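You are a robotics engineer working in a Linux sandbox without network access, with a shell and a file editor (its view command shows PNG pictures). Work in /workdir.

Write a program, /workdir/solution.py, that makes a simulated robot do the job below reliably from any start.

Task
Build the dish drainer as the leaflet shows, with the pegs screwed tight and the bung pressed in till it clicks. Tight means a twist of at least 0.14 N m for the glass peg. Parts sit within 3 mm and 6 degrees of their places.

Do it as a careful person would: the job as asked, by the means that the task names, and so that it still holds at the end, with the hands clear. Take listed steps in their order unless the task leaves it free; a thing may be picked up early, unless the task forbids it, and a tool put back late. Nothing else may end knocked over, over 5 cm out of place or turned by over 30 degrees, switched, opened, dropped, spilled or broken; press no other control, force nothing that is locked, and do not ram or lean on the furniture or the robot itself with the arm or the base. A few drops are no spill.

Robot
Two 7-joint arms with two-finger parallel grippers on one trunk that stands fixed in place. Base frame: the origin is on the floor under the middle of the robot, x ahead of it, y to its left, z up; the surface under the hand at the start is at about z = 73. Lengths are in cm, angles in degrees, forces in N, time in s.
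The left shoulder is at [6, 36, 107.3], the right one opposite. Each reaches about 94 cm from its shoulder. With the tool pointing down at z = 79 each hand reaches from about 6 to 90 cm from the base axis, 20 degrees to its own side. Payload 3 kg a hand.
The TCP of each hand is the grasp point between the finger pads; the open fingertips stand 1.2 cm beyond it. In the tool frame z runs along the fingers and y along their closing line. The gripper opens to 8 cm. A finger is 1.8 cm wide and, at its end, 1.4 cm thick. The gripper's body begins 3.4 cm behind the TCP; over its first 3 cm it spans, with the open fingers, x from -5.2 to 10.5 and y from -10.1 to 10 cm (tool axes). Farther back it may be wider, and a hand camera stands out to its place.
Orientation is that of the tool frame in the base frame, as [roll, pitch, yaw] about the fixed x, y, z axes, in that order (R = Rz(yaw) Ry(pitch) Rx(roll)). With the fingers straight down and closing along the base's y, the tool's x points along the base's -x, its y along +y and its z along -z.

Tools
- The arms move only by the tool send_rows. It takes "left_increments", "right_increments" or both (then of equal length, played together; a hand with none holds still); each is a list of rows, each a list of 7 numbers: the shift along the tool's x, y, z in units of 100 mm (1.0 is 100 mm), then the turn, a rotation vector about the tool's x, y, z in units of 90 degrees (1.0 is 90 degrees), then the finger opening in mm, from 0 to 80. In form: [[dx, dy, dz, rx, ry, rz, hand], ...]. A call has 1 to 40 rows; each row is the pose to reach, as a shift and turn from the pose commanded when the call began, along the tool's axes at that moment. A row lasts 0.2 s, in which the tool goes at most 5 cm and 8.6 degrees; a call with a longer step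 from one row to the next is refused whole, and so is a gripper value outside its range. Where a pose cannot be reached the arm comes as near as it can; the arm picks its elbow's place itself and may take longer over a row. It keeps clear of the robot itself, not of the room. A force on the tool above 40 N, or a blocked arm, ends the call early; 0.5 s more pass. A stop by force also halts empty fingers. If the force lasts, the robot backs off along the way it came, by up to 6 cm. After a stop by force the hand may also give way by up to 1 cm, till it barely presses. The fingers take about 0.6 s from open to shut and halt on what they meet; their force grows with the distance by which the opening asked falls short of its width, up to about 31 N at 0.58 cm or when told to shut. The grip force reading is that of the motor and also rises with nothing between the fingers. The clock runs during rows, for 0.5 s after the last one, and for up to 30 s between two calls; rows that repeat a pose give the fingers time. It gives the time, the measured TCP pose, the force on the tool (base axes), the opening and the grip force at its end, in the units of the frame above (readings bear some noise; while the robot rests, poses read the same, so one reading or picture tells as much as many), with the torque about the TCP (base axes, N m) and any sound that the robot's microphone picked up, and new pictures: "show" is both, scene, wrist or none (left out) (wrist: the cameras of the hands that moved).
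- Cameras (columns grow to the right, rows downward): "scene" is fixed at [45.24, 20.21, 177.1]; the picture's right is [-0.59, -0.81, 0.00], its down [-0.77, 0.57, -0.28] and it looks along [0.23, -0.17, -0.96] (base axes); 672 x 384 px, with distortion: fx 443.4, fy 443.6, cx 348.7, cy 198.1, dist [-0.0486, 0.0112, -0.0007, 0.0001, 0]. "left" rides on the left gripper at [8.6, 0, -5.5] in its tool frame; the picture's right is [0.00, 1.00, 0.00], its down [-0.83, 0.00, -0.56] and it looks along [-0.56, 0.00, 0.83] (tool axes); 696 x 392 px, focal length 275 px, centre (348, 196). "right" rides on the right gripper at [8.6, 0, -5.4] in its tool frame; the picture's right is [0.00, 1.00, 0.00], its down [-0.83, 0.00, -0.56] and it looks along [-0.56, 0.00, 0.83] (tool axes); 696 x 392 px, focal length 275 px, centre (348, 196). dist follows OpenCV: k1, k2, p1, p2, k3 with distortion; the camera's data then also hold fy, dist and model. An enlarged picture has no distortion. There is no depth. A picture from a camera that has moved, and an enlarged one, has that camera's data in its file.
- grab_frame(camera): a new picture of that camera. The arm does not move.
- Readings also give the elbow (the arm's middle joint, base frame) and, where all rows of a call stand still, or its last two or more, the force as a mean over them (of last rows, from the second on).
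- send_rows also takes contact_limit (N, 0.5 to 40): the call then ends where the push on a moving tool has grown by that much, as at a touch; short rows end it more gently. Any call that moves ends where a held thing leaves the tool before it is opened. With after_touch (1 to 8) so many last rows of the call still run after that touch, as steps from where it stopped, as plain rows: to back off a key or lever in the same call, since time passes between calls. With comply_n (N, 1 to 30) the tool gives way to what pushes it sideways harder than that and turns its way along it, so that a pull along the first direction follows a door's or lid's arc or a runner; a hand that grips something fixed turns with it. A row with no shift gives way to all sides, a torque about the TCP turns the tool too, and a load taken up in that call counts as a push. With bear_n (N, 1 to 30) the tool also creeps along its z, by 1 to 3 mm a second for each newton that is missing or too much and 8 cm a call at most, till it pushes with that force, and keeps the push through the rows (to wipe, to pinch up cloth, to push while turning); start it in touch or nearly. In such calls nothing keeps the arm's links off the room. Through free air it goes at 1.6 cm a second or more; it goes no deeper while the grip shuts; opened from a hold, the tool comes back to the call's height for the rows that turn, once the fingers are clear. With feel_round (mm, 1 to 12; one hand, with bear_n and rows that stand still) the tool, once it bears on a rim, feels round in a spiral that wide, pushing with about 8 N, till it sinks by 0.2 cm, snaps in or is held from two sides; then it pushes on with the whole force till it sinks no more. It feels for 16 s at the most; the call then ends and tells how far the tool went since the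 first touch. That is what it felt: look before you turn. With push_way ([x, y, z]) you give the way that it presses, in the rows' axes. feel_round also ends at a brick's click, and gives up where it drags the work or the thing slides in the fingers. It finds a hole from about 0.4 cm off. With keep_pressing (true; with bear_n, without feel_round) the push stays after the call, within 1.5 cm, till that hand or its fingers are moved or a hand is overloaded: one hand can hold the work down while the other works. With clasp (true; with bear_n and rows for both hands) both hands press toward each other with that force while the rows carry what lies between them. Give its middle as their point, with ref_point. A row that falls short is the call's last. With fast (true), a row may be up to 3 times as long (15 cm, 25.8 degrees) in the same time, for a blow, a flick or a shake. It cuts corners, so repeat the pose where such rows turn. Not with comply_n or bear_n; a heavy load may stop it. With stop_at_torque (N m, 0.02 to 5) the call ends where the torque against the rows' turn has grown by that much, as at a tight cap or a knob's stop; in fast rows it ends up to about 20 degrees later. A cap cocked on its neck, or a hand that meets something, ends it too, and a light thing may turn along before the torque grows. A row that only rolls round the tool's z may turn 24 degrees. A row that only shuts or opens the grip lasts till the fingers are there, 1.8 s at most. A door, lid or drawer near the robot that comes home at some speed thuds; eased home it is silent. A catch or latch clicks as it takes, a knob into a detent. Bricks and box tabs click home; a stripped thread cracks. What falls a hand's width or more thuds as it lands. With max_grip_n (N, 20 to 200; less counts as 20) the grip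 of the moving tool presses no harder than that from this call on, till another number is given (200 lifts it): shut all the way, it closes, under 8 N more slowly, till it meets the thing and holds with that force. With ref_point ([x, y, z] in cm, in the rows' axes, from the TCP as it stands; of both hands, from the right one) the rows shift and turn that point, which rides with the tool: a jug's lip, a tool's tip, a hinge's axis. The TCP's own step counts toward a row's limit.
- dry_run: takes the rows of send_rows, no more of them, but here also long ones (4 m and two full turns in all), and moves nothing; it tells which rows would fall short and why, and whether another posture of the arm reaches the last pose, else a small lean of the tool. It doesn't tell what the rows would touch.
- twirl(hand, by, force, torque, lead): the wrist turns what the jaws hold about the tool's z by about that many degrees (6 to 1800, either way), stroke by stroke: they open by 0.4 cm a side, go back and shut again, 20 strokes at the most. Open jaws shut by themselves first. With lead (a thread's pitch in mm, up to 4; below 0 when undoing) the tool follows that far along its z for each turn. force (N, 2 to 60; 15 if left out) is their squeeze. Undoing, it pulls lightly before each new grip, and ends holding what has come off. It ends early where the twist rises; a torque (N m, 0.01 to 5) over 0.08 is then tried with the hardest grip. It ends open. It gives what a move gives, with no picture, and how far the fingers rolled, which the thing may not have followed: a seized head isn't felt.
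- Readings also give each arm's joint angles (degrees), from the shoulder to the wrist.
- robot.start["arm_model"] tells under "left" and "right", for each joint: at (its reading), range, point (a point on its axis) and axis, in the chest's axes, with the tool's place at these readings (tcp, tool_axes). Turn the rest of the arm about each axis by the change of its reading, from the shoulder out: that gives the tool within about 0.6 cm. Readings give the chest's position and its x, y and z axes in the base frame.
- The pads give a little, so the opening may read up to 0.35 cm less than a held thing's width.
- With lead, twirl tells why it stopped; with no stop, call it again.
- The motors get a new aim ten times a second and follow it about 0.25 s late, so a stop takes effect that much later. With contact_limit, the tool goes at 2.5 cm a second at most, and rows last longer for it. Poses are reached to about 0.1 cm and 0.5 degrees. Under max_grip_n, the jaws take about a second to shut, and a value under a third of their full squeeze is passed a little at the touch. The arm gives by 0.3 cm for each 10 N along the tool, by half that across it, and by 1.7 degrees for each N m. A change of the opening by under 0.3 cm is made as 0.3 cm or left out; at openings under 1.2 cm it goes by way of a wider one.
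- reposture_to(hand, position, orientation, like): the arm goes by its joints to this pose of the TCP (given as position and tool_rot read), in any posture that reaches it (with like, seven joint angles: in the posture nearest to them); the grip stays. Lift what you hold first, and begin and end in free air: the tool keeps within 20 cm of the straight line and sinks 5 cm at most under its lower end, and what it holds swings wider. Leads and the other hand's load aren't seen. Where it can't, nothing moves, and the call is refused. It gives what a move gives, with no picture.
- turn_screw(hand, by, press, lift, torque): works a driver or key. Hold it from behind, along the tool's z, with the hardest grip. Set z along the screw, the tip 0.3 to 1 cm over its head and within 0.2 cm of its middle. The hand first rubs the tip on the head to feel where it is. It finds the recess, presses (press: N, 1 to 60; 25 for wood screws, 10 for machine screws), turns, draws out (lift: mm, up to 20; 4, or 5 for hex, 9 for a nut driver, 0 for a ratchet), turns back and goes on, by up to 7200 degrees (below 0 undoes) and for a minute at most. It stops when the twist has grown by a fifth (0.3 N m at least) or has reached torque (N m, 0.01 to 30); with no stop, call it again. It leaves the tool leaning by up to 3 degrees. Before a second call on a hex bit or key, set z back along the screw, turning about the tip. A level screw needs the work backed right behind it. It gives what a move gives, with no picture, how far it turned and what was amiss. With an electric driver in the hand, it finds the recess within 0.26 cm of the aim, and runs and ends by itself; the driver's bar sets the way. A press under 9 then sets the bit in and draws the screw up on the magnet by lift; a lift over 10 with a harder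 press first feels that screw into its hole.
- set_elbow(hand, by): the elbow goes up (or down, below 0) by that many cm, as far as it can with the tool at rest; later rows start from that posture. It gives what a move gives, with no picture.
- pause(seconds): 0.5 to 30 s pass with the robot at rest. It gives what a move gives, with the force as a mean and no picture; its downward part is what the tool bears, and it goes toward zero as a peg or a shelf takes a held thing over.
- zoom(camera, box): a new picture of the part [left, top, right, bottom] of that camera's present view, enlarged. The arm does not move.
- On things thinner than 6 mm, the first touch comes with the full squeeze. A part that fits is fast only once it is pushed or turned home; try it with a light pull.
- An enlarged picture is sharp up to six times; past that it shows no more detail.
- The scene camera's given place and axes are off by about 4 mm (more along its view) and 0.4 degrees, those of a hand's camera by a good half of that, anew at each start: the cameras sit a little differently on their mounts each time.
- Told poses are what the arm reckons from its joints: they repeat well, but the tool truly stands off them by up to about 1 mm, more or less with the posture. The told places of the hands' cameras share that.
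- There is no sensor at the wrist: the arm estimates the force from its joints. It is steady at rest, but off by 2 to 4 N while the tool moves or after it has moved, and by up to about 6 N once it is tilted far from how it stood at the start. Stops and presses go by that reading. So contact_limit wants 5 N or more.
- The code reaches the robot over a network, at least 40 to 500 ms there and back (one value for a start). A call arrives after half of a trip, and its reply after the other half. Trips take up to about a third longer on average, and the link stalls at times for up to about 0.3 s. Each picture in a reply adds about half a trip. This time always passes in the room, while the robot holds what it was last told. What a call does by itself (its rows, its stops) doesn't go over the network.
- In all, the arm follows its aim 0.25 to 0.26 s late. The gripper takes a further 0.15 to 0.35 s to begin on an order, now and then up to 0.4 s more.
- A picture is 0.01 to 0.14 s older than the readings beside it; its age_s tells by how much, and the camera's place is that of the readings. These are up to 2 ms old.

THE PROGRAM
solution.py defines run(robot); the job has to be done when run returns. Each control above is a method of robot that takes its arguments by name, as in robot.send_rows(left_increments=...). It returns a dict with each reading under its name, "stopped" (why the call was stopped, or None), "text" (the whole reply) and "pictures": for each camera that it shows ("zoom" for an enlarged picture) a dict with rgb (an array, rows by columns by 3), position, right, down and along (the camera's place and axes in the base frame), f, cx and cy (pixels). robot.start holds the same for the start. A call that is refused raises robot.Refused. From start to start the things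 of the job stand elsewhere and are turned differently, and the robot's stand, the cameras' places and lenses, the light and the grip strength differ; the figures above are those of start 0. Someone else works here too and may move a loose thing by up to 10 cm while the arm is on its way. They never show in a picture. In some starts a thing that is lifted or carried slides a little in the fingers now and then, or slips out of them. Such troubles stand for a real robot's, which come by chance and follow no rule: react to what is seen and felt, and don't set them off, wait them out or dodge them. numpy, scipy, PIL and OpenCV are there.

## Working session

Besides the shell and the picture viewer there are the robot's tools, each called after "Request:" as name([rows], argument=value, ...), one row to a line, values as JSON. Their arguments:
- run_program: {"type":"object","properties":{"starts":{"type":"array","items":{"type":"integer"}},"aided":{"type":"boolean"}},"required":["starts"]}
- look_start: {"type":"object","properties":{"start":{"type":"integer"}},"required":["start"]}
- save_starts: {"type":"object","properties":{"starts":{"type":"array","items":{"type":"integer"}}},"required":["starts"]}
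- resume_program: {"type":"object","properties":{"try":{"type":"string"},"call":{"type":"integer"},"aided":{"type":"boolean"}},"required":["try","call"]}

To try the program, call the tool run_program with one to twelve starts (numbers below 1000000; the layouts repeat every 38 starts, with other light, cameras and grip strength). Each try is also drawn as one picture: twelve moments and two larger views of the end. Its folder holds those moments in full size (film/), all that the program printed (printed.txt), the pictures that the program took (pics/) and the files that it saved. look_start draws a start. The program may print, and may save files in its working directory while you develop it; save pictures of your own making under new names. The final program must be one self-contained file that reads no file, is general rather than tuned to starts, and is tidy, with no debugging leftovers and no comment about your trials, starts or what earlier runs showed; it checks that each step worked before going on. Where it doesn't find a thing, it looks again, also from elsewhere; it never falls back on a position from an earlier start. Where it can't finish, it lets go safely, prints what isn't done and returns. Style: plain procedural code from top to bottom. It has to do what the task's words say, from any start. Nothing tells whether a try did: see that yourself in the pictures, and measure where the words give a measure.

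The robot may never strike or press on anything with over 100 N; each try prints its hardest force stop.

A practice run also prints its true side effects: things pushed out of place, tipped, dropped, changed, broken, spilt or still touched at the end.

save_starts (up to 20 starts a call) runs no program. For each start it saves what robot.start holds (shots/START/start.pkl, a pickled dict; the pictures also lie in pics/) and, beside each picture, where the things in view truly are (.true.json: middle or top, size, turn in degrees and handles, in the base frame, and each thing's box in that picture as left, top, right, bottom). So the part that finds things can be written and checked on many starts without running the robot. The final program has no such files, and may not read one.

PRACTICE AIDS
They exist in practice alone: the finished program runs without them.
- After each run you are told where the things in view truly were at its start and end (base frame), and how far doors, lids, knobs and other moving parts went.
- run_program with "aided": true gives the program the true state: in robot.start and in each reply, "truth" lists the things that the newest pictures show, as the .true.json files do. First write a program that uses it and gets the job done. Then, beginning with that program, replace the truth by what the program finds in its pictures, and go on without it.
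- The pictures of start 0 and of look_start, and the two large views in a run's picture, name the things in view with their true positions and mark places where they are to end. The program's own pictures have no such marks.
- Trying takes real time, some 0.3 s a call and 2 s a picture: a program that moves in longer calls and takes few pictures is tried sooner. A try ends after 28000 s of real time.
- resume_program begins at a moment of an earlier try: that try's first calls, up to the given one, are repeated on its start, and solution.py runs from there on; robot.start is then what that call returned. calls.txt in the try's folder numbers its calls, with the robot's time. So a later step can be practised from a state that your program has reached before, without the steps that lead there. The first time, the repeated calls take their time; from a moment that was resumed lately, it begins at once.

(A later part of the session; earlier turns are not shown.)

```bash
cd /workdir && cat src/60_handle.py
```

```text
# ---------------------------------------------------------------- taking and leaving

def in_front(view, part):
    """The pieces of other parts that are nearer to the camera than this one."""
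    distance = np.linalg.norm(centre_of(part) - eye(view)[:3, 3])
    return [piece for piece in silhouettes(part) if np.linalg.norm(piece.mean(0) - eye(view)[:3, 3]) < distance]


def holding(hand):
    """Whether the fingers are still as far apart as the part is wide; if not, the part counts as lost."""
    part = S["held"].get(hand)
    if part and reading(hand, "width") < max(part["width"] - 0.45, 0.15):
        note("LOST", part["kind"], S["reply"]["stopped"])  # dbg
        part.update(seen=tool(hand)[:3, 3] * (1, 1, 0) + UP * S["board"][2, 3], pose=None)
        del S["held"][hand]
    return hand in S["held"]


def back_off(hand, opening=None):
    """Draws the open fingers away from what they were round."""
    if opening is not None:
        grip(hand, opening)
    back = tool(hand) @ BACK
    send(hand, line(hand, tool(hand), back, 1.5) + line(hand, back, raised(back, 5)))


def take(part, leg, lift=3):
    """Looks at the part once more, grips it and lifts it. Returns whether the hand holds it."""
    hand, kind = leg["hand"], part["kind"]
    width, opening, deeper = leg["span"]
    if not bring_in(hand, raised(leg["take"] @ BACK, 5), opening):
        return False
    view = look(hand, np.vstack(pieces_of(part)), 2.0)
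    pivot = shift(*centre_of(part)) @ turn("z", heading(part["pose"][:3, 0]))
    spread = (0.5, 0.5, 0.02, 1.0 if kind == "hoop" else 0.2, 0.2, 3)
    pose, quality = fit(KIT[kind], part["pose"], [view], spread, 0.7, pivot, in_front(view, part))
    note("take", kind, hand, "q%.2f" % quality, as_six(inv(part["pose"]) @ pose), pose[:3, 3])  # dbg
    if quality < (0.35 if kind == "hoop" else 0.5):
        part["pose"] = None
        return False
    moved, T = apart(kind, pose, part["pose"]), pose @ inv(part["pose"]) @ leg["take"]
    part["pose"], part["seen"] = pose, carry(pose, middle_of(kind))
    if moved > 0.8:
        return False
    move(hand, T @ BACK)
    move(hand, T @ shift(0, 0, deeper), step=0.3 if deeper else 0.5, contact_limit=8)
    if deeper:
        ease(hand)
    miss = as_six(inv(T) @ tool(hand))
    if np.linalg.norm(miss[:3] - (0, 0, deeper / 2)) < 0.45 and -0.35 < grip(hand, 0) - width < 0.25:
        S["held"][hand] = part
        part.update(in_hand=inv(leg["grip"] @ nudge(miss * (1, 0, 1, 0, 1, 0))), home=T @ inv(leg["grip"]))
        part.update(width=width, opening=opening)
        move(hand, raised(tool(hand), lift), step=0.8)
        return holding(hand)
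    back_off(hand, opening)
    part["pose"] = None
    return False


def check_grip(hand, view):
    """Finds from the view how the part now lies between the fingers: as it was taken, or slid.

    Returns whether it shows that clearly enough to be fitted."""
    part = S["held"][hand]
    shape, pose = KIT[part["kind"]], view["tool"] @ part["in_hand"]
    roll, pitch = {"hoop": (2, 1), "peg": (0.2, 0.2)}.get(part["kind"], (0.3, 1))
    found, quality = fit(shape, pose, [view], (0.04, 0.02, 0.04, roll, 0.6 * pitch, 0.3), 0.3, view["tool"])
    note("in hand", part["kind"], "q%.2f" % quality, as_six(inv(view["tool"]) @ found @ inv(part["in_hand"])))  # dbg
    for drop in (0, 0.6, 1.2) if quality < 0.9 else ():
        start = pose if not drop else view["tool"] @ shift(*-drop * view["tool"][2, :3] * (1, 0, 1)) @ part["in_hand"]
        slid, better = fit(shape, start, [view], (0.1, 0.02, 0.2, roll, 3 * pitch, 0.3), 0.7, view["tool"])
        note("   slid?", "q%.2f" % better, as_six(inv(view["tool"]) @ slid @ inv(part["in_hand"]))) if better > quality + 0.03 else 0  # dbg
        if better > quality + 0.12:
            found, quality = slid, better - 0.1
    if quality > 0.35:
        part["in_hand"] = inv(view["tool"]) @ found
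    return quality > (0.2 if part["kind"] == "bung" else 0.4)


def let_go(hand):
    part = S["held"].pop(hand)
    part["pose"] = tool(hand) @ part["in_hand"]
    part["seen"] = centre_of(part)
    if part["kind"] == "hoop":  # it comes to rest between the fingers before they open wide
        send(hand, [tool(hand)] * 5, 0.95)
    back_off(hand, part["opening"])


def set_down(hand, target):
    """Stands the held part on the table, at this pose."""
    part = S["held"][hand]
    travel(hand, raised(target, 3) @ inv(part["in_hand"]))
    if holding(hand):
        part["sure"] = check_grip(hand, snap(hand)) and part["kind"] != "bung"
        T = target @ inv(part["in_hand"])
        if move(hand, raised(T, 0.6), step=0.5, contact_limit=8):
            move(hand, raised(T, -0.15), step=0.15, contact_limit=6)
    if holding(hand):
        let_go(hand)
        part["pose"] = target


def put_back(hand):
    """Sets the held part down on a free spot of the table if the hand reaches one, else where it came from."""
    part, heights = S["held"][hand], surroundings()
    places = [T @ twin for T in lay_bys(part, heights) for twin in twins_of(part["kind"])]
    tools = np.array([T @ inv(part["in_hand"]) for T in places + [part["home"]]])
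    costs = strain(hand, tools) + 20 * (1 + tools[:, 2, 2])
    costs[room(hand, tools, hand_points(part["opening"]), heights) < 0.1] = np.inf
    costs[-1] = 20
    set_down(hand, tools[np.argmin(costs)] @ part["in_hand"])


def drag(part):
    """Lays the fingertips on a part that is hemmed in and draws it to where it can be gripped, if there is a way."""
    kind, heights, options = part["kind"], surroundings(part), []
    points = carry(part["pose"], filling(kind))
    crest = points[points[:, 2] > points[:, 2].max() - 0.25]
    top = crest[np.argmin(np.linalg.norm(crest - crest.mean(0), axis=1))] + 1.2 * UP
    tools = np.array([facing(top, yaw, lean) for yaw in range(-180, 180, 15) for lean in (0, -20, 20)])
    bare = surroundings(part, grow=0)
    for way in circle(3.0, 0, 12):
        before, after = headroom(bare, points), min(headroom(bare, points + share * way) for share in (0.5, 1))
        if after > min(before, 0) - 0.2:
            effort = np.min(access(kind, shift(*way) @ part["pose"], heights)[0])
            for hand in HANDS:
                free = np.minimum(*[room(hand, T, hand_points(0), heights) for T in (tools, shift(*way) @ tools)])
                costs = strain(hand, tools) + 30 * (1 + tools[:, 2, 2]) + np.where(free < 0.2, np.inf, 0)
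                options.append((effort + costs.min(), hand, tools[costs.argmin()], way))
    cost, hand, T, way = min(options, key=lambda option: option[0], default=(np.inf,) * 4)
    note("drag", kind, cost, hand, way)  # dbg
    if cost < np.inf:
        T = shift(*-0.2 * way) @ T
        bring_in(hand, raised(T, 4), 0.0)
        move(hand, raised(T, 0.8))
        lower(hand, T[2, 3] - 0.3)
        send(hand, line(hand, tool(hand), shift(*way) @ tool(hand), 0.25), bear_n=5)
        back_off(hand)
        part.update(seen=centre_of(part) + way / 2, sure=False)
    return cost < np.inf


def bring(part, pose):
    """Fetches the part and sets it down at this pose. Returns whether it was let go there."""
    got = fetch([part], pose)
    if got:
        set_down(*got)
    return bool(got) and part["pose"] is not None


def hang_up(hoop, goal):
    """Lays the bar of a hoop that can't go straight to its holes across the holder's rim, where it swings upright.

    Returns whether there was a way to try that."""
    if hoop["kind"] != "hoop" or goal[2, 2] < 0.999:
        return False
    holder = next(part for part in S["parts"] if part["kind"] == "holder")
    heights = surroundings(holder, grow=45)
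    spots = [S["board"] @ shift(-25, y, -BOARD_THICKNESS) @ turn("z", 90) for y in (0, 12, -12)]
    spot = min(spots, key=lambda T: round(float(level_at(heights, T[:3, 3]))))

    def on_rim(tilt):
        return spot @ shift(0, 0, 9.25) @ turn("z", 90) @ turn("x", tilt) @ shift(0, 0, -8.23)

    poses = [on_rim(way * np.clip(angle(hoop["pose"][:3, 2], UP), 5, 100)) for way in (1, -1)]
    costs = [(route(hoop, T, surroundings(hoop)) or {"cost": np.inf})["cost"] for T in poses]
    if min(costs) == np.inf:
        return False
    if (holder["pose"] is None or apart("holder", holder["pose"], spot) > 0.5) and not bring(holder, spot):
        return False
    if bring(hoop, poses[np.argmin(costs)]):
        S["reply"] = S["robot"].pause(seconds=30)  # till it has stopped swinging
        S["calls"] += 1  # dbg
        hoop.update(pose=on_rim(0), seen=carry(on_rim(0), middle_of("hoop")), sure=True)
    return True


def clear_way(part):
    """Moves aside the loose part that most hinders the hand at this one. Returns whether there was one."""
    def effort(*gone):
        return np.min(access(part["kind"], part["pose"], surroundings(part, *gone))[0] + grips_of(part["kind"])[2])

    def distance(neighbour):
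        return np.linalg.norm(centre_of(neighbour) - centre_of(part))

    loose = [p for p in standing(part) if not p["fitted"] and p["kind"] not in SLOTS and distance(p) < 16]
    if effort() < np.inf or effort(*loose) == np.inf:
        return False
    for neighbour in sorted(loose, key=lambda p: (effort(p), distance(p))):
        leg = route(neighbour, None, surroundings(neighbour))
        note("clear way", neighbour["kind"], centre_of(neighbour), leg is not None)  # dbg
        if leg:
            if take(neighbour, leg):
                set_down(leg["hand"], leg["leave"] @ inv(leg["grip"]))
            return True
    return False


def in_the_way(part):
    """Whether the part lies on the base or in front of it."""
    x, y, _ = carry(inv(S["base"]), centre_of(part))
    return x < 12 and abs(y) < 19


def astray(part):
    return in_the_way(part) or (part["kind"] == "hoop" and part["pose"][2, 2] < 0.99)


def threaded(part):
    """Whether this is a hoop that passes under another one, which would come along with it."""
    bars = [np.minimum(piece, (999, 999, piece[:, 2].min()))
            for hoop in standing(part) if hoop["kind"] == "hoop" for piece in pieces_of(hoop)]
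    return part["kind"] == "hoop" and headroom(relief(bars), carry(part["pose"], filling("hoop"))) < -1.5


def fetch(parts, goal):
    """Gets one of these like parts into a hand that can bring it to the goal.

    Returns the hand and the part's pose to be, or None."""
    missing = set()
    for _ in range(14):
        for k, part in enumerate(parts):
            if part["pose"] is not None and not part["sure"]:
                inspect(part)
            if part["pose"] is None and k not in missing and not locate(part):
                missing.add(k)
        loose = [part for part in parts if part["pose"] is not None and not threaded(part)]
        loose.sort(key=lambda p: (not astray(p), (route(p, goal, surroundings(p), False) or {"cost": 99})["cost"]))
        for part in loose:
            leg = route(part, goal, surroundings(part))
            if leg or (astray(part) and hang_up(part, goal)) or (in_the_way(part) and drag(part)):
                break
        else:
            if not any(clear_way(part) or hang_up(part, goal) or drag(part) for part in loose):
                return None
        if leg: note("leg", part["kind"], leg["hand"], "%.1f" % leg["cost"], leg["last"], lean_and_yaw(leg["hand"], leg["take"]), lean_and_yaw(leg["hand"], leg["leave"]))  # dbg
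        if leg and take(part, leg):
            if not leg["last"]:
                set_down(leg["hand"], leg["leave"] @ inv(leg["grip"]))
            elif reading(leg["hand"], "width") > part["width"] + 0.08:  # it sits askew between the pads
                note("ASKEW", part["kind"])  # dbg
                put_back(leg["hand"])
            else:
                return leg["hand"], leg["leave"] @ inv(leg["grip"])
    return None
```

```bash
cd /workdir && cat src/10_head.py src/15_parts.py
```

```text
"""Builds the dish drainer: rails, pegs, hoops, bung, cutlery holder, divider.

Lengths are in cm, angles in degrees, poses are 4 x 4 matrices in the robot's base frame.
"""
import itertools
import re

import cv2
import numpy as np
from scipy.spatial.transform import Rotation

HANDS = ("left", "right")
UP = np.array([0.0, 0.0, 1.0])
S = {}  # the robot, its last readings and what is known of the things on the table


# ---------------------------------------------------------------- poses

def turn(axis, degrees):
    T = np.eye(4)
    axis = np.eye(3)["xyz".index(axis)] if isinstance(axis, str) else axis
    T[:3, :3] = Rotation.from_rotvec(np.radians(degrees) * axis).as_matrix()
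    return T


def shift(x, y, z):
    T = np.eye(4)
    T[:3, 3] = x, y, z
    return T


def inv(T):
    out = np.eye(4)
    out[:3, :3] = T[:3, :3].T
    out[:3, 3] = -T[:3, :3].T @ T[:3, 3]
    return out


def carry(T, points):
    return np.asarray(points, float) @ T[:3, :3].T + T[:3, 3]


def nudge(x):
    """The pose of a shift x[:3] and a rotation vector x[3:]."""
    T = shift(*x[:3])
    T[:3, :3] = Rotation.from_rotvec(np.radians(x[3:6])).as_matrix()
    return T


def as_six(T):
    return np.r_[T[:3, 3], Rotation.from_matrix(T[:3, :3]).as_rotvec(degrees=True)]


def unit(v):
    return v / (np.linalg.norm(v, axis=-1, keepdims=True) + 1e-12)


def angle(a, b):
    return np.degrees(np.arccos(np.clip(unit(a) @ unit(b), -1, 1)))


def heading(v):
    return np.degrees(np.arctan2(v[1], v[0]))


def wrap(degrees):
    return (degrees + 180) % 360 - 180


DOWN = turn("y", 180)  # the tool pointing down, its camera on the robot's side


# ---------------------------------------------------------------- shapes, as convex sets of corners

def block(xs, ys, zs):
    return np.array(list(itertools.product(xs, ys, zs)), float)


def circle(radius, z, n=32):
    a = np.linspace(0, 2 * np.pi, n, endpoint=False)
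    return np.c_[radius * np.cos(a), radius * np.sin(a), np.full(n, z)]


def lathe(*profile):
    return np.vstack([circle(radius, z) for radius, z in profile])


def rounded(half_x, half_y, radius, z):
    a = np.radians(np.add.outer([0, 90, 180, 270], np.linspace(0, 90, 6)))
    x = np.array([[1], [-1], [-1], [1]]) * (half_x - radius) + radius * np.cos(a)
    y = np.array([[1], [1], [-1], [-1]]) * (half_y - radius) + radius * np.sin(a)
    return np.c_[x.ravel(), y.ravel(), np.full(x.size, z)]




# ---------------------------------------------------------------- the kit
# A part's frame has z up as it is fitted, and its origin in the middle of its underside. The base's frame
# has x toward the leaflet and y toward the hoops; its origin lies on the parts board. The board's frame is
# where the base stood at first.

BOARD_THICKNESS, TRAY_FLOOR = 1.0, 0.6
STUD_X, STUD_Y, STUD_TOP, BOSS_TOP = 5.5, (-6.8, 13.8), 4.5, 1.6
RAIL_TOP = BOSS_TOP + 2.0
HOOP_HOLES = (-6.4, -3.2, 0.0, 3.2, 6.4)
DRAIN = (-5.8, -12.2, 1.57)
FRAME = (2.82, -11.98)
BOARD = block((-14, 16), (-38, 38), (-BOARD_THICKNESS, 0))
TABLE = block((-43, 38), (-60, 60), (-BOARD_THICKNESS,))
WALL_Y = -63.0

DRAIN_RIM = (circle(0.72, DRAIN[2]) + (DRAIN[0], DRAIN[1], 0), UP, "hole")
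FRAME_RIM = (rounded(4.33, 2.92, 0.01, 1.75) + (*FRAME, 0), UP, "hole")
BASE = {"pieces": [(np.vstack([rounded(9.5, 16.0, 1.38, z) for z in (0.53, 1.73)]), "white")], "rims": [DRAIN_RIM]}


def walls(x, y, half_x, half_y, thickness, top):
    xs, ys = x + np.array([-half_x, half_x]), y + np.array([-half_y, half_y])
    return ([block((a, a - np.sign(a - x) * thickness), ys, (0, top)) for a in xs]
            + [block(xs, (b, b - np.sign(b - y) * thickness), (0, top)) for b in ys])


TRAY = block((-9.5, 9.5), (-16, 16), (0, TRAY_FLOOR))
ON_BASE = (
    walls(0, 0, 9.5, 16.0, 0.5, 1.75) + walls(*FRAME, 4.65, 3.25, 0.3, 1.75)
    + [lathe((1.3, 0), (1.3, DRAIN[2])) + (DRAIN[0], DRAIN[1], 0)]
    + [lathe((radius, 0), (radius, top)) + (x, y, 0) for x in (STUD_X, -STUD_X) for y in STUD_Y
       for radius, top in ((0.9, BOSS_TOP), (0.3, STUD_TOP))])
STANDS = [block((x - 1.0, x + 1.0), (19.5, 36.5), (0, 2.0)) for x in (2.5, 13.5)] + [
    block((-8.3, -6.3), (19.8, 25.8), (0, 2.6))]
SLOTS = {"hoop": [shift(8, 21.6 + 3.2 * k, 0.5) for k in range(5)], "divider": [shift(-7.3, 22.8, 0) @ turn("z", 90)]}
ON_BOARD = (
    STANDS + [lathe((1.3, 0), (1.3, 0.9)) + (12.8, -33.5, 0)]
    # the pins on which the pegs stand
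    + [lathe((0.2, 0), (0.2, 0.6)) + (-10.5 + 5.8 * k, -33.5, 0) for k in range(4)]
    # the leaflet, which leans back, and the wall
    + [block((x, 40), (-22, 22), (0, 1.55 * (x - 17.5))) for x in np.arange(18.3, 36)]
    + [block((-70, 60), (WALL_Y - 20, WALL_Y + 1), (0, 45))])


def hoop_pieces(half=5.5, height=8.23, bend=2.0, rod=0.285):
    path = [(half, 0.0, 0.0)] + [(half - bend + bend * np.cos(a), height - bend + bend * np.sin(a), a)
                                 for a in np.radians(np.linspace(0, 90, 5))]
    path += [(-x, z, np.pi - a) for x, z, a in path[::-1]]
    ring = circle(rod, 0, 12)
    rings = [np.c_[x + ring[:, 0] * np.cos(a), ring[:, 1], z + ring[:, 0] * np.sin(a)] for x, z, a in path]
    return [(np.vstack(rings[i:i + 2]), "dark") for i in range(len(rings) - 1)]


def rail_holes():
    top = [(circle(0.32, 2.0) + (x, 0, 0), UP, "hole") for x in HOOP_HOLES + (-10.3, 10.3)]
    return top + [(circle(0.32, 0.0) + (x, 0, 0), -UP, "hole") for x in (-10.3, 10.3)]


# rests: the turns from upright in which the part stays put; twins: how many turns about z look alike
UPRIGHT, FLIPPED = np.eye(4), turn("x", 180)
KIT = {
    "rail": {"count": 2, "twins": 2, "rests": [UPRIGHT, turn("x", 90), FLIPPED, turn("y", -90)], "rims": rail_holes(),
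             "pieces": [(block((-11.5, 11.5), (-1.1, 1.1), (0, 2.0)), "wood")]},
    "peg": {"count": 4, "twins": 24, "rests": [UPRIGHT, turn("y", 90)],
            "rims": [(circle(0.8, 8.6), UP, "crease")],
            "pieces": [(lathe((0.8, 0), (0.9, 0.9), (0.9, 7.2)), "wood"),
                       (lathe((0.92, 7.2), (0.92, 8.3), (0.8, 8.6)), "mint")]},
    "hoop": {"count": 5, "twins": 2, "rests": [UPRIGHT, turn("x", 90)], "pieces": hoop_pieces()},
    "bung": {"count": 1, "twins": 24, "rests": [UPRIGHT, turn("y", 90), FLIPPED],
             "rims": [(circle(1.04, 2.2), UP, "crease"), (circle(0.58, 0), -UP, "crease")],
             "pieces": [(lathe((0.58, 0), (0.69, 0.12), (0.69, 0.8)), "orange"),
                        (lathe((1.2, 0.8), (1.2, 2.0), (1.04, 2.2)), "orange")]},
    "holder": {"count": 1, "twins": 2, "rests": [UPRIGHT, turn("x", 90), turn("y", 90), FLIPPED],
               "rims": [(rounded(3.89, 2.54, 0.38, 8.95), UP, "hole")],
               "pieces": [(np.vstack([rounded(4.17, 2.8, 0.62, z) for z in (0, 8.95)]), "green")],
               "shell": walls(0, 0, 4.17, 2.8, 0.5, 8.95) + [block((-4, 4), (-2.6, 2.6), (0, 0.4))]},
    "divider": {"count": 1, "twins": 2, "rests": [UPRIGHT, turn("x", 90), turn("y", 90)],
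                "pieces": [(block((-2.45, 2.45), (-0.2, 0.2), (0, 10.4)), "pale")]},
}

# places on a finger's pad, as x and z in the tool's frame; with TIP the fingertips go down till they touch
PAD = [(0, 0.3), (0, 0.6), (0, 0.95), (0.45, 0.6), (-0.45, 0.6), (0.45, 0.9), (-0.45, 0.9), (0.7, 1.05), (-0.7, 1.05)]
TIP = [(0, 1.1)]

# Where a part may be gripped: the point between the pads, the closing line, the part's width there, the fingers'
# opening, their widest slant about the closing line, the places on the pad that may serve, and the grip's cost.
X, Y, Z = turn("z", 90), np.eye(4), turn("x", 90)  # closing lines, as the turns that bring the part's y onto them
HOLDS = {
    "rail": ([((s, 0, 1.2), Y, 2.2, 3.6, 38, PAD[:2], (s / 3.5) ** 2) for s in np.arange(-9, 9.1, 1.5)]
             + [((s, 0, 1.0), closing, width, width + 1.4, 180, PAD[:3], 6 + s / 2)
                for s in (0, 10) for closing, width in ((Y, 2.2), (Z, 2.0))]),
    "peg": [((0, 0, z), Y, 1.8, 3.2, 90, PAD[:3], cost) for z, cost in ((7.2, 0), (4.3, 4), (1.8, 6))],
    "hoop": ([((s, 0, 8.23), Y, 0.57, opening, 38, PAD[:1], s ** 2 / 2 + cost)
              for s in (-2, -1, 0, 1, 2) for opening, cost in ((2.0, 0), (1.3, 2))]
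             + [((s, 0, 8.23), turn("x", roll), 0.57, 1.6, 30, TIP, 3 + abs(s))
                for s in (-3, -1.5, 0, 1.5, 3) for roll in range(0, 136, 15)]
             + [((s * 4.91, 0, 7.64), turn("y", -45 * s) @ X, 0.57, 1.6, 135, TIP, 7) for s in (-1, 1)]
             + [((s * 5.5, 0, z), X, 0.57, 1.6, 135, TIP, 8) for s in (-1, 1) for z in (1.2, 3.3, 5.4)]),
    "bung": [((0, 0, 1.4), Y, 2.4, 3.6, 180, PAD[:7], 0), ((0, 0, 1.4), Y, 2.4, 3.0, 135, PAD, 4),
             ((0, 0, 1.1), Z, 2.2, 3.4, 0, PAD[:3], 1)],
    "holder": ([((s, 0, 8.1), Y, 5.6, 7.2, 90, PAD[:2], abs(s) / 2) for s in (-3, -1.5, 0, 1.5, 3)]
               + [((s, 0, 0.9), Y, 5.6, 7.2, 180, PAD[:1], 3) for s in (-3, 0, 3)]
               + [((s, y, 8.1), X, 0.3, 2.0, 53, PAD[:1], 4) for s in (-4.06, 4.06) for y in (-1.0, 1.0)]),
    "divider": ([((0, 0, 9.9), X, 4.9, 6.3, 90, PAD[:7], 0)]
                + [((s, 0, 9.8), Y, 0.4, 2.0, 53, PAD[:2], 4 + abs(s) / 2) for s in (-1.5, 0, 1.5)]
                + [((0, 0, z), X, 4.9, 6.3, 90, TIP, 3 + abs(z - 5.2) / 2) for z in (1.2, 5.2, 9.2)]),
}


def corners_of(kind):
    return np.vstack([corners for corners, _ in KIT[kind]["pieces"]])


def middle_of(kind):
    return (corners_of(kind).min(0) + corners_of(kind).max(0)) / 2


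def pieces_of(part):
    return [carry(part["pose"], corners) for corners, _ in KIT[part["kind"]]["pieces"]]


def centre_of(part):
    return carry(part["pose"], middle_of(part["kind"]))


def resting(kind, rest, x, y, level):
    """The pose of a part that lies turned by `rest` on that level, with its middle over (x, y)."""
    T = rest @ shift(*-middle_of(kind))
    return shift(x, y, level - carry(T, corners_of(kind))[:, 2].min()) @ T
```

```bash
cd /workdir && cat src/70_fit.py src/80_run.py
```

```text
# ---------------------------------------------------------------- fitting

# how deep each part goes into its place, how far short of that it may seem to stay, and the push that ends it
FITS = {"rail": (STUD_TOP - BOSS_TOP, 0.3, 12), "peg": (0.5, 0.3, 0), "hoop": (1.4, 0.35, 10),
        "bung": (0.8, 0.65, 27), "holder": (1.15, 0.45, 0), "divider": (8.6, 0.5, 0)}
THREAD, PITCH = 0.4, 0.1  # a peg's travel on its stud, in all and in one turn
TIGHT = 0.14  # in N m; more than this is asked of the wrist, whose twist is only an estimate


def base_moved(base):
    for part in S["parts"]:
        if part["fitted"]:
            part["pose"] = base @ inv(S["base"]) @ part["pose"]
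    S["base"] = base


def seek_base(hand):
    """Looks for the base from above. Returns whether it was found."""
    for yaw, distance in ((0, 36), (40, 42), (-40, 42)):
        bring_in(hand, viewpoint(hand, S["base"][:3, 3], distance, yaw * side_of(hand), 8))
        base = find_base(snap(hand))
        if base is not None:
            base_moved(base)
            return True
    return False


def follow_base(view, hiding):
    """Corrects the base's pose from a view at close range. Returns whether it was where it was thought to be."""
    base, quality = fit(BASE, S["base"], [view], (0.1, 0.1, 0.02, 0, 0, 0.2), 0.45, None, silhouettes() + hiding)
    note("base q%.2f" % quality, as_six(inv(S["base"]) @ base), as_six(inv(S["board"]) @ base))  # dbg
    if quality > 0.6:
        base_moved(base)
    return quality > 0.6


def socket(kind, view, hiding):
    """The base's pose as told by the edges right at the place for this kind of part, and how well they show."""
    hosts = [part for part in standing() if part["fitted"]
             and part["kind"] == {"peg": "rail", "hoop": "rail", "divider": "holder"}.get(kind)]
    rims = {"bung": [DRAIN_RIM], "holder": [FRAME_RIM]}.get(kind, []) + [
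        (carry(inv(S["base"]) @ part["pose"], rim), way, material)
        for part in hosts for rim, way, material in KIT[part["kind"]]["rims"]]
    pivot = S["base"] @ shift(*np.vstack([rim for rim, _, _ in rims] or [UP]).mean(0))
    base, quality = fit({"pieces": [], "rims": rims}, S["base"], [view], (0.06, 0.06, 0, 0, 0, 0.1), 0.3, pivot,
                        silhouettes(*hosts) + hiding)
    note("socket q%.2f" % quality, as_six(inv(pivot) @ base @ inv(S["base"]) @ pivot))  # dbg
    return base if quality > 0.5 else S["base"], quality


def sight(hand, goal, height):
    """Hovers over the goal and looks at the held part and the base. Returns the tool pose that fits the part."""
    for sought in (False, True):
        part = S["held"][hand]
        travel(hand, raised(S["base"] @ goal, height) @ inv(part["in_hand"]))
        if not holding(hand):
            return None
        view = snap(hand)
        if not check_grip(hand, view):
            return None
        hiding = pieces_of(dict(part, pose=view["tool"] @ part["in_hand"]))
        there = follow_base(view, hiding)
        base, quality = socket(part["kind"], view, hiding)
        if there or sought or quality > 0.8:
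            return base @ goal @ inv(part["in_hand"])
        if not seek_base(hand) or not holding(hand):
            break
    return None


def line_up(hand, T):
    """Brings the held part, with the tool at T, as near to its place as the arm allows."""
    part = S["held"].get(hand)
    corners = carry(part["in_hand"], corners_of(part["kind"])) if part else np.zeros((1, 3))
    for _ in range(3):
        move(hand, T, step=1.0)
        if np.linalg.norm((carry(T, corners) - carry(tool(hand), corners))[:, :2], axis=1).max() < 0.08:
            break


def wiggle(hand, T, phase):
    """Bears lightly on the held part and stirs it about the place of T, so that it finds its way in."""
    here = shift(*(T - tool(hand))[:2, 3] / 2, 0) @ tool(hand)
    poses = []
    for k in range(1, 25):
        radius, a = 0.28 * np.sin(np.pi * k / 24), k + phase
        twist = turn("z", 2.5 * radius * np.sin(1.7 * a))
        poses.append(shift(radius * np.cos(a), radius * np.sin(a), 0) @ here @ twist)
    send(hand, poses, bear_n=6, push_way=[float(x) for x in -tool(hand)[2, :3]])
    ease(hand)


def lower(hand, level):
    """Goes down a little past this level, or till the held part meets something."""
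    way = tool(hand)[2, 3] - level + 0.4
    move(hand, raised(tool(hand), -way), step=0.15 if way < 5 else 0.25, contact_limit=7)


def corner_first(hand, T):
    """Dips a corner of the holder into the frame, slides it into the frame's corner, and lets the rest follow."""
    corner = shift(*carry(T @ S["held"][hand]["in_hand"], (0, 0, 0))) @ S["base"] @ shift(-4.2, 2.8, 0)
    corner[:3, 3] -= S["base"][:3, 3]
    tilt = nudge([0, 0, 0, -4, -3, 0])

    def held(inward, height, lean):
        return corner @ shift(inward, -inward, height) @ lean @ inv(corner) @ T

    depth = FITS["holder"][0]
    line_up(hand, held(0.35, depth + 0.3, tilt))
    lower(hand, held(0, depth - 0.35, tilt)[2, 3])
    height = tool(hand)[2, 3] - held(0, 0, tilt)[2, 3]
    note("insert corner dipped %.2f" % (depth - height))  # dbg
    move(hand, held(-0.25, height + 0.03, tilt), step=0.15, contact_limit=10)
    lower(hand, held(0, 0.4, tilt)[2, 3])
    height = tool(hand)[2, 3] - held(0, 0, tilt)[2, 3]
    note("insert corner dipped %.2f" % (depth - height))  # dbg
    move(hand, held(-0.1, height + 0.1, UPRIGHT), step=0.2, contact_limit=10)


def insert(hand, goal):
    """Lowers the held part into its place, stirring it where it catches. Returns whether it went in."""
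    kind = S["held"][hand]["kind"]
    depth, slack, force = FITS[kind]
    clicks = S["clicks"]
    for _ in range(3):
        T = sight(hand, goal, depth + 1.5)
        if T is None:
            return False

        def short():
            return tool(hand)[2, 3] - T[2, 3]

        if kind == "holder":
            corner_first(hand, T)
        else:
            line_up(hand, raised(T, depth + 0.3))
        for phase in range(4):
            if phase:
                wiggle(hand, T, 2 * phase)
                note("insert wiggled", "short %.2f" % short())  # dbg
            if short() > (slack if phase else 0) and (phase == 0 or kind in ("rail", "divider")):
                lower(hand, T[2, 3])
            note("insert", kind, "short %.2f" % short(), "of", depth)  # dbg
            if force and (short() < slack or kind == "bung"):
                push(hand, force + 3 * phase * (kind == "bung"), max(short(), 0))
                note("insert pushed", "short %.2f" % short(), S["clicks"])  # dbg
            if not holding(hand):
                return False
            if short() < slack or S["clicks"] > clicks or (kind == "bung" and phase == 2):
                return True
        move(hand, raised(T, depth + 1.5), step=0.8)
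        if not holding(hand):
            return False
    return False


def press_home(hand, part):
    """Presses on the bung with the closed fingertips. Returns whether it clicked or went all the way down."""
    clicks, top = S["clicks"], carry(part["pose"], (0, 0, 2.2 + 1.15))
    tools = np.array([facing(top, yaw, lean) for yaw in range(-180, 180, 10) for lean in (0, -8, 8)])
    free = room(hand, tools, hand_points(0), surroundings(part))
    T = tools[np.argmin(strain(hand, tools) + 10 * np.maximum(0.7 - free, 0) + 100 * (1 + tools[:, 2, 2]))]
    travel(hand, raised(T, 2.5), 0.0)
    for force in (31, 36):
        if S["clicks"] == clicks:
            line_up(hand, raised(T, 1.1))
            push(hand, force, 1.1)
    short = tool(hand)[2, 3] - T[2, 3]
    note("pressed home", "short %.2f" % short, S["clicks"] - clicks)  # dbg
    back_off(hand)
    return S["clicks"] > clicks or abs(short) < 0.18


def screw(hand):
    """Turns the peg between the fingers till its twist rises. Returns whether it is surely tight."""
    for _ in range(4):
        S["reply"] = S["robot"].twirl(hand=hand, by=1800, force=30, torque=1.5 * TIGHT, lead=10 * PITCH)
        told(hand, 0, "twirl", tool(hand))  # dbg
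        why = S["reply"]["stopped"] or ""
        slip = re.search(r"at about ([\d.]+) N m", why)
        if "torque asked" in why or (slip and float(slip[1]) > 1.25 * TIGHT):
            return True
        if "nothing" in why:
            break
    return False


def screw_again(peg):
    """Grips a peg anew where it stands on its stud and turns it on. Returns whether it is tight."""
    place = inv(S["base"]) @ peg["pose"]
    for _ in range(5):
        leg = route(peg, peg["pose"], surroundings(peg), False)
        if leg is None:
            break
        tight = take(peg, leg, 0) and screw(leg["hand"])
        if leg["hand"] in S["held"]:
            let_go(leg["hand"])
        peg["pose"] = S["base"] @ place
        if tight:
            return True
        seek_base(leg["hand"])
    return False


def as_seen(part, views, proud=0.0):
    """The pose of a part in its place as the views show it, sunk or leaning, and how well it shows."""
    kind, place = part["kind"], raised(part["pose"], proud)
    sunk = [carry(place, np.minimum(corners, (99, 99, FITS[kind][0]))) for corners, _ in KIT[kind]["pieces"]
            if kind in ("hoop", "divider") and corners[:, 2].min() < FITS[kind][0]]
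    spread = (0.03, 0.03, 0.2, 1.5, 0.2, 0.3) if kind == "hoop" else (0.03, 0.03, 0.2, 0.5, 0.5, 0.5)
    pose, quality = fit(KIT[kind], place, views, spread, 0.8, place, in_front(views[0], part) + sunk)
    note("in place", kind, "q%.2f" % quality, as_six(inv(place) @ pose))  # dbg
    return pose, quality


def in_place(part, hand, proud=0.0):
    """Looks whether the part sits in its place: at once, and in doubt again from several sides."""
    def sits(views):
        pose, quality = as_seen(part, views, proud)
        off = as_six(inv(part["pose"]) @ pose)
        return (quality > (0.4 if part["kind"] == "bung" else 0.5) and off[2] < proud + max(proud, 0.3)
                and np.hypot(*off[:2]) < 0.4 and np.linalg.norm(off[3:]) < 6)

    view = snap(hand)
    follow_base(view, [])
    if sits([view]):
        return True
    seek_base(hand)
    return sum(sits([view]) for view in look_around(centre_of(part), 24, 9, hand)) > 1


def install(kind, goal):
    """Fetches a part of this kind and fits it at the goal, a pose in the base's frame. Returns whether it sits."""
    parts = [part for part in S["parts"] if part["kind"] == kind and not part["fitted"]]
    for _ in range(8):
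        got = fetch(parts, S["base"] @ goal)
        if got is None:
            return False
        hand, turned = got[0], inv(S["base"]) @ got[1]
        part, clicks = S["held"][hand], S["clicks"]
        if insert(hand, turned):
            tight = kind == "peg" and screw(hand)
            let_go(hand)
            part["pose"], part["fitted"] = S["base"] @ raised(turned, -THREAD * (kind == "peg")), True
            if tight or S["clicks"] > clicks:
                if not follow_base(snap(hand), []):  # the twist may have shifted it
                    seek_base(hand)
                return True
            if in_place(part, hand, {"peg": 0.25, "bung": 0.6}.get(kind, 0)):
                if kind == "peg":
                    return screw_again(part)
                if kind != "bung" or press_home(hand, part):
                    return True
            part["pose"], part["fitted"] = None, False
        elif holding(hand):
            put_back(hand)
    return False


def straighten(hoop, pose):
    """Sets the fingers astride a leaning hoop and slowly pushes its top till it stands upright in its holes."""
    costs, tools = access("hoop", hoop["pose"], surroundings(hoop))
    h, g = np.unravel_index(np.argmin(costs + grips_of("hoop")[2]), costs.shape)
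    hand, upright = HANDS[h], raised(tools[h, g], 0.2)
    aside = (pose @ inv(hoop["pose"]) @ upright - upright)[:3, 3] * (1, 1, 0)
    leaning = shift(*aside) @ upright
    bring_in(hand, raised(leaning, 4), 1.25)
    line_up(hand, raised(leaning, 1.6))
    if move(hand, leaning, step=0.3, contact_limit=6) or tool(hand)[2, 3] < leaning[2, 3] + 0.3:
        move(hand, shift(*-0.2 * unit(aside)) @ upright, step=0.1)
        move(hand, upright, step=0.1)
    back_off(hand)


def hoops_upright():
    """Looks along the fitted hoops and straightens those that lean. Returns whether all stand upright."""
    hoops = [part for part in S["parts"] if part["kind"] == "hoop" and part["fitted"]]
    for attempt in range(5):
        target = np.mean([centre_of(hoop) for hoop in hoops], 0)
        views = [viewpoint(hand, target, 26, heading(S["base"][:3, 0]), 8) for hand in HANDS]
        h = np.argmin([strain(hand, T) + 2 * (hand == "right") for hand, T in zip(HANDS, views)])
        bring_in(HANDS[h], views[h], 8.0)
        view = snap(HANDS[h])
        follow_base(view, [])
        seen = [(hoop, *as_seen(hoop, [view])) for hoop in hoops]
        leaning = [(hoop, pose) for hoop, pose, quality in seen if quality > 0.5 and angle(pose[:3, 2], UP) > 1.9]
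        if not leaning or attempt == 4:
            return not leaning
        for hoop, pose in leaning:
            straighten(hoop, pose)


def draw_nearer():
    """Pulls the base a little toward the robot if a stud lies too far off for an upright hand."""
    def out_of_reach(by):
        tops = [carry(S["base"], (STUD_X - by, y, RAIL_TOP + 7.7)) for y in STUD_Y]
        return any(min(strain(hand, facing(top)) for hand in HANDS) > 1.2 for top in tops)

    by = next((by for by in np.arange(0, 4.6, 0.3) if not out_of_reach(by)), 4.6)
    if by:
        behind_rim = S["base"] @ facing((-7.4, 0, TRAY_FLOOR + 1.5))
        hand = min(HANDS, key=lambda h: strain(h, behind_rim))
        bring_in(hand, raised(behind_rim, 4), 5.0)
        move(hand, behind_rim, step=0.5, contact_limit=7)
        move(hand, tool(hand) @ shift(by + 0.7, 0, 0), step=0.4, contact_limit=20)
        move(hand, tool(hand) @ shift(-0.5, 0, 0))
        back_off(hand)
        base_moved(S["base"] @ shift(-by, 0, 0))
        seek_base(hand)


def get_ready():
    """Finds the base, learns how the cameras sit and notes where the parts lie. Returns whether that went well."""
    S["board"] = S["base"] = shift(70, 0, 74)  # the middle of the area that is searched
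    S["parts"] = [{"kind": kind, "pose": None, "seen": None, "fitted": False, "sure": False}
                  for kind in KIT for _ in range(KIT[kind]["count"])]
    move("left", facing((53, 43, 103)))
    move("right", facing((54, -5, 110)))
    base = find_base(snap("right"))
    if base is not None:
        S["base"] = base
    elif not seek_base("right"):
        return False
    S["board"], S["mapped"], bases = S["base"], True, []
    for hand in ("right", "left"):
        base, quality = learn_camera(hand)
        if quality < 0.9 and seek_base(hand):
            base, quality = learn_camera(hand)
        if quality < 0.6:
            return False
        bases.append(as_six(base) * (1, 1, 1, 0, 0, 1))
        S["board"] = S["base"] = nudge(np.mean(bases, 0))
        survey(hand, (1, 28 * side_of(hand), 0))
    for part in S["parts"]:
        part["sure"] = part["kind"] != "bung"
    return True


def leaflet_steps():
    """The leaflet's steps: each part's kind and its pose in the base's frame as it is put in."""
    middle = np.mean(STUD_Y)
    return ([("rail", shift(x, middle, BOSS_TOP) @ turn("z", 90)) for x in (STUD_X, -STUD_X)]
            + [("peg", shift(x, y, RAIL_TOP + THREAD)) for x in (STUD_X, -STUD_X) for y in STUD_Y]
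            + [("hoop", shift(0, middle + y, RAIL_TOP - FITS["hoop"][0])) for y in HOOP_HOLES]
            + [("bung", shift(*DRAIN[:2], DRAIN[2] - FITS["bung"][0])), ("holder", shift(*FRAME, TRAY_FLOOR)),
               ("divider", shift(*FRAME, TRAY_FLOOR + 0.4) @ turn("z", 90))])


def build(to_do):
    """Works the steps off the list. Returns what stopped it, or None."""
    if not get_ready():
        return "the base was not found"
    checkpoint("ready")  # dbg
    draw_nearer()
    while to_do:
        kind, goal = to_do[0]
        if not install(kind, goal):
            return f"the next {kind} could not be found or fitted"
        to_do.pop(0)
        if kind == "hoop":
            hoops_upright()
        note("STEP", 13 - len(to_do), kind); checkpoint("s%d" % (13 - len(to_do)))  # dbg
    return None if hoops_upright() else "a hoop still leans"


def clear_hands():
    for hand in HANDS:
        if holding(hand):
            put_back(hand)
        park(hand)


def run(robot):
    wake(robot)
    to_do = leaflet_steps()
    try:
        trouble = build(to_do)
    except Exception as error:  # be it a refused call or anything else, the hands have to let go safely
        note(traceback.format_exc())  # dbg
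        trouble = repr(error)
    if trouble:
        print(f"Not finished: {trouble}. Still to fit: {', '.join(kind for kind, _ in to_do) or 'nothing'}.")
    else:
        print("The dish drainer is built.")
    clear_hands()
```

```bash
cd /workdir && cat src/30_motion.py src/35_room.py
```

```text
# ---------------------------------------------------------------- moving

UPPER_ARM, FOREARM, ELBOW_ROOM = 32.66, 39.28, 13
# where a hand waits: ahead of the robot, aside of the board's middle, above it
PARK = {"left": np.array([53, 48, 29]), "right": np.array([53, -43, 29])}


def side_of(hand):
    return 1 if hand == "left" else -1


def other(hand):
    return HANDS[hand == "left"]


def reading(hand, name):
    return np.array(S["reply"][hand + "_" + name])


def tool(hand):
    T = shift(*reading(hand, "position"))
    T[:3, :3] = Rotation.from_euler("xyz", reading(hand, "tool_rot"), degrees=True).as_matrix()
    return T


def facing(position, yaw=0, lean=0):
    """A tool pose; with lean above 0 the fingers point away from the camera's side."""
    return shift(*position) @ turn("z", yaw) @ turn("y", -lean) @ DOWN


def raised(T, by):
    return shift(0, 0, by) @ T


def posture(hand, T):
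    """The arm, elbow up, at tool poses T: the wrist from the shoulder, the forearm's direction, the wrist's
    bend, and its roll from the middle of its range."""
    z = T[..., :3, 2]
    flange = T[..., :3, 3] - 20.7 * z - S["shoulder"][hand]
    forearm = flange
    for _ in range(3):
        outward = unit(forearm - z * np.sum(forearm * z, -1, keepdims=True))
        wrist = flange - 8.8 * outward
        span = np.linalg.norm(wrist, axis=-1)
        dip = np.arccos(np.clip((span ** 2 + FOREARM ** 2 - UPPER_ARM ** 2) / (2 * span * FOREARM), -1, 1))
        slope = (np.arcsin(wrist[..., 2] / span) - dip - np.radians(12.1))[..., None]
        forearm = unit(wrist * (1, 1, 0)) * np.cos(slope) + UP * np.sin(slope)
    bend = np.degrees(np.arccos(np.clip(np.sum(forearm * z, -1), -1, 1)))
    bend *= np.sign(np.sum(outward * np.cross(np.cross(forearm, UP), z), -1))
    roll = np.degrees(np.arctan2(-np.sum(outward * T[..., :3, 1], -1), -np.sum(outward * T[..., :3, 0], -1)))
    return wrist, forearm, bend, wrap(roll + 45 * side_of(hand))


def off_wall(y):
    return y - S["board"][1, 3] - WALL_Y


def elbow_at(hand, T):
    """At tool poses T: how far the elbow swings out, to the side from which the tool leans, and its y."""
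    wrist = posture(hand, T)[0]
    span = np.linalg.norm(wrist, axis=-1)
    sideways = np.sum(T[..., :3, 2] * np.cross(UP, unit(wrist * (1, 1, 0))), -1)
    along = (span ** 2 + UPPER_ARM ** 2 - FOREARM ** 2) / (2 * span)
    swing = np.sqrt(np.maximum(UPPER_ARM ** 2 - along ** 2, 0)) * sideways
    return swing, S["shoulder"][hand][1] + (along * wrist[..., 1] - swing * wrist[..., 0]) / span


def strain(hand, T):
    """What it costs the arm to hold the tool at T; infinite where it can't."""
    wrist, _, bend, roll = posture(hand, T)
    span = np.linalg.norm(wrist, axis=-1)
    swing, elbow_y = elbow_at(hand, T)
    cost = (np.maximum(span - 68, 0) ** 2 / 3 + np.maximum(30 - bend, 0) / 8 + np.abs(swing) / 10
            + np.abs(roll - 45 * side_of(hand)) / 200 + np.maximum(np.abs(roll) - 125, 0) / 15)
    fine = (span < 71.2) & (span > 28) & (bend > 12) & (np.abs(roll) < 148) & (off_wall(elbow_y) > ELBOW_ROOM + 2)
    for back in (0, 20.7):  # it keeps off the other hand's waiting place
        fine &= side_of(hand) * (T[..., 1, 3] - back * T[..., 1, 2] - S["board"][1, 3] - PARK[other(hand)][1]) > 22
    return np.where(fine, cost, np.inf)


def lean_and_yaw(hand, T):
    """Splits a tool pose into its lean, as a rotation vector, and its yaw within the wrist's range."""
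    lean = unit(np.cross(-UP, T[:3, 2])) * angle(-UP, T[:3, 2])
    yaw = heading((inv(nudge(np.r_[0, 0, 0, lean])) @ T @ DOWN)[:3, 0])
    about = heading(T[:3, 3] - S["shoulder"][hand]) + posture(hand, T)[3] - 45 * side_of(hand)
    return np.r_[T[:3, 3], lean, about + wrap(yaw - about)]


def line(hand, start, end, step=4.0, swing=7.0):
    """Evenly spaced tool poses after `start`, up to `end`."""
    a, b = lean_and_yaw(hand, start), lean_and_yaw(hand, end)
    d = b - a
    n = int(max(np.linalg.norm(d[:3]) / step, (np.linalg.norm(d[3:6]) + abs(d[6])) / swing)) + 1
    return [nudge(x[:6]) @ turn("z", x[6]) @ DOWN for x in a + np.arange(1, n + 1)[:, None] * d / n]


def send(hand, poses, opening=None, **options):
    """Plays tool poses as rows. Returns whether the call ran to its end."""
    if opening is not None:
        S["opening"][hand] = opening
    start = tool(hand)
    while poses:
        rows = [as_six(inv(start) @ T) for T in poses[:40]]
        rows = list(itertools.takewhile(lambda x: np.linalg.norm(x[3:]) < 160, rows))
        increments = [list(x / (10, 10, 10, 90, 90, 90)) + [10 * S["opening"][hand]] for x in rows]
        S["reply"] = S["robot"].send_rows(**{hand + "_increments": increments}, **options)
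        S["clicks"] += "heard: snap" in S["reply"]["text"]
        start, poses = poses[len(rows) - 1], poses[len(rows):]
        told(hand, len(rows), options, start)  # dbg
        if S["reply"]["stopped"]:
            return False
    return True


def move(hand, T, opening=None, step=4.0, **options):
    return send(hand, line(hand, tool(hand), T, step), opening, **options)


def grip(hand, opening):
    send(hand, [tool(hand)], opening)
    return float(reading(hand, "width"))


def ease(hand):
    """Takes the weight off what the hand presses on."""
    if not S["reply"]["stopped"]:
        move(hand, raised(tool(hand), 0.04 * max(reading(hand, "contact_force")[2] - 2, 0)))


def push(hand, force, depth):
    """Goes straight down, by about that depth at the most, till it meets that force."""
    move(hand, raised(tool(hand), -depth - 0.05 * force - 0.2), step=0.12, contact_limit=force)
    ease(hand)


def tuck(hand):
    """Raises an elbow that has wandered out to one side."""
    left, elbow = np.cross(UP, unit(posture(hand, tool(hand))[0] * (1, 1, 0))), reading(hand, "elbow")
    if abs((elbow - S["shoulder"][hand]) @ left) > (4 if off_wall(elbow[1]) > ELBOW_ROOM + 5 else 2):
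        S["reply"] = S["robot"].set_elbow(hand=hand, by=20)
        told(hand, 0, "set_elbow", tool(hand))  # dbg


def sweep(hand, poses, opening, fast):
    """Plays the poses of a long way, in stretches so short that the elbow can't wander to the wall meanwhile."""
    while poses:
        tuck(hand)
        ahead = elbow_at(hand, np.array([tool(hand)] + poses))[1]
        ahead += min(reading(hand, "elbow")[1] - ahead[0], 0) - (1.6 if fast else 0.8) * np.arange(len(ahead))
        count = max(np.argmax(np.r_[off_wall(ahead[1:]) < ELBOW_ROOM, True]), 1)
        if not send(hand, poses[:count], opening, fast=fast):
            return False
        poses = poses[count:]
    return True


# ---------------------------------------------------------------- keeping clear of things

CELL, MAP_CORNER = 0.2, np.float32([10, -90])
HAND_BOXES = [  # body, clamp, camera (two), its stalk, flange; in the tool's frame
    ((-3.1, 3.1), (-10.1, 10.1), (-9.9, -3.4)), ((-5.3, -3.1), (-2.6, 2.6), (-9.9, -4.6)),
    ((7.0, 9.7), (-2.0, 2.0), (-8.5, -5.0)), ((9.7, 10.6), (-2.0, 2.0), (-8.5, -5.7)),
    ((3.1, 7.0), (-1.0, 1.0), (-9.0, -6.0)), ((-5.3, 5.3), (-5.3, 5.3), (-20.0, -10.0))]


def skin(box, gap):
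    """Points on the faces of a box, but for its rear one."""
    points = block(*[np.linspace(a, b, int(abs(b - a) / gap) + 2) for a, b in box])
    return points[np.any(points == points.max(0), axis=1) | np.any((points == points.min(0))[:, :2], axis=1)]


HAND_SKIN = np.vstack([skin(box, 0.9) for box in HAND_BOXES[:-1]] + [skin(HAND_BOXES[-1], 1.8)])
JOINT_SKIN = lathe((0, -7), (2, -6.7), (4, -5.7), (5.5, -4.3), (7, 0))[::2]


def hand_points(opening):
    roots = [skin(((-1, 1), (side * (opening / 2 + a), side * (opening / 2 + b)), z), 0.7) for side in (-1, 1)
             for a, b, z in ((0.8, 2.2, (-2.0, -0.6)), (1.2, 3.0, (-3.4, -2.0)))]
    ends = [skin(((-0.9, 0.9), (side * opening / 2, side * (opening / 2 + 1.4)), (-0.6, 1.2)), 0.7) for side in (-1, 1)]
    return np.vstack([HAND_SKIN] + roots + ends)


def filling(kind):
    """Points all through a part, its corners among them."""
    chance = np.random.default_rng(0)
    points = [corners_of(kind)]
    for corners, _ in KIT[kind]["pieces"]:
        a, b = corners[chance.integers(len(corners), size=(2, 600 // len(KIT[kind]["pieces"])))]
        points.append(a + chance.random((len(a), 1)) * (b - a))
    return np.vstack(points)


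def relief(pieces, grow=0):
    """A map of heights: the table, the board and the base's floor, and these convex pieces."""
    heights = np.full((600, 900), S["board"][2, 3] - BOARD_THICKNESS, np.float32)
    pieces = [carry(S["board"], BOARD), carry(S["base"], TRAY)] + pieces
    for piece in sorted(pieces, key=lambda corners: corners[:, 2].max()):
        cells = ((piece[:, :2] - MAP_CORNER) / CELL)[:, ::-1].astype(np.float32)
        cv2.fillConvexPoly(heights, np.round(cv2.convexHull(cells)).astype(np.int32), float(piece[:, 2].max()))
    return cv2.dilate(heights, np.ones((2 * grow + 1,) * 2, np.uint8))


def standing(*without):
    """The parts whose places are known, but for these and those in a hand."""
    return [part for part in S["parts"] if part["pose"] is not None
            and not any(part is gone for gone in without + tuple(S["held"].values()))]


def silhouettes(*without):
    return [piece for part in standing(*without) for piece in pieces_of(part)]


def surroundings(*without, grow=1):
    fixed = [carry(S["base"], piece) for piece in ON_BASE] + [carry(S["board"], piece) for piece in ON_BOARD]
    loose = [carry(part["pose"], piece) for part in standing(*without)
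             for piece in KIT[part["kind"]].get("shell") or [corners for corners, _ in KIT[part["kind"]]["pieces"]]]
    return relief(fixed + loose, grow)


def level_at(heights, points):
    cells = (np.float32(points[..., :2]) - MAP_CORNER) / np.float32(CELL) + np.float32(0.5)
    return np.take(heights, cells[..., 0].astype(np.int32) * heights.shape[1] + cells[..., 1].astype(np.int32),
                   mode="clip")


def headroom(heights, points):
    return np.min(points[..., 2] - level_at(heights, points), -1)


def room(hand, T, points, heights):
    """For each tool pose of T, how far the wrist and these points of the tool's frame are above things."""
    wrist, forearm = posture(hand, T)[:2]
    arm = np.concatenate([(S["shoulder"][hand] + wrist - back * forearm)[:, None] + JOINT_SKIN for back in (0, 12)], 1)
    points = np.float32(np.c_[points, np.ones(len(points))].T)
    free = [headroom(heights, (np.float32(T[k:k + 50, :3]) @ points).transpose(0, 2, 1)) for k in range(0, len(T), 50)]
    return np.minimum(headroom(heights, arm), np.concatenate(free))


def travel(hand, target, opening=None, margin=1.5):
    """Goes to the target: up, across and down where something stands in the way."""
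    start, part = tool(hand), S["held"].get(hand)
    gaps = [S["opening"][hand]] if opening is None else set(np.linspace(S["opening"][hand], opening, 3))
    points = np.vstack([hand_points(gap) for gap in gaps])
    if part:
        points = np.vstack([points, carry(part["in_hand"], filling(part["kind"]))])
    way = np.array([start] + line(hand, start, target, 1.0, 4.0))
    short = margin - room(hand, way, points, surroundings(grow=4))
    stops = [target]
    if short.max() > 0:
        level = min(np.max((way[:, 2, 3] + short)[short > 0]), S["board"][2, 3] + 32)
        stops = [raised(T, max(level - T[2, 3], 0)) for T in (start, target)] + stops
    poses = []
    for a, b in zip([start] + stops, stops):
        if not np.allclose(a, b):
            poses += line(hand, a, b, *((4.5, 8.0) if part else (7.0, 16.0)))
            poses.append(b)
    return sweep(hand, poses, opening, fast=not part)


def park(hand):
    place = PARK[hand] + S["board"][:3, 3] * (0, 1, 1)
    if np.linalg.norm(tool(hand)[:3, 3] - place) > 3:
        travel(hand, facing(place))


def bring_in(hand, target, opening=None):
    """Travels with one hand, once the other is out of the way."""
    park(other(hand))
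    return travel(hand, target, opening)
```

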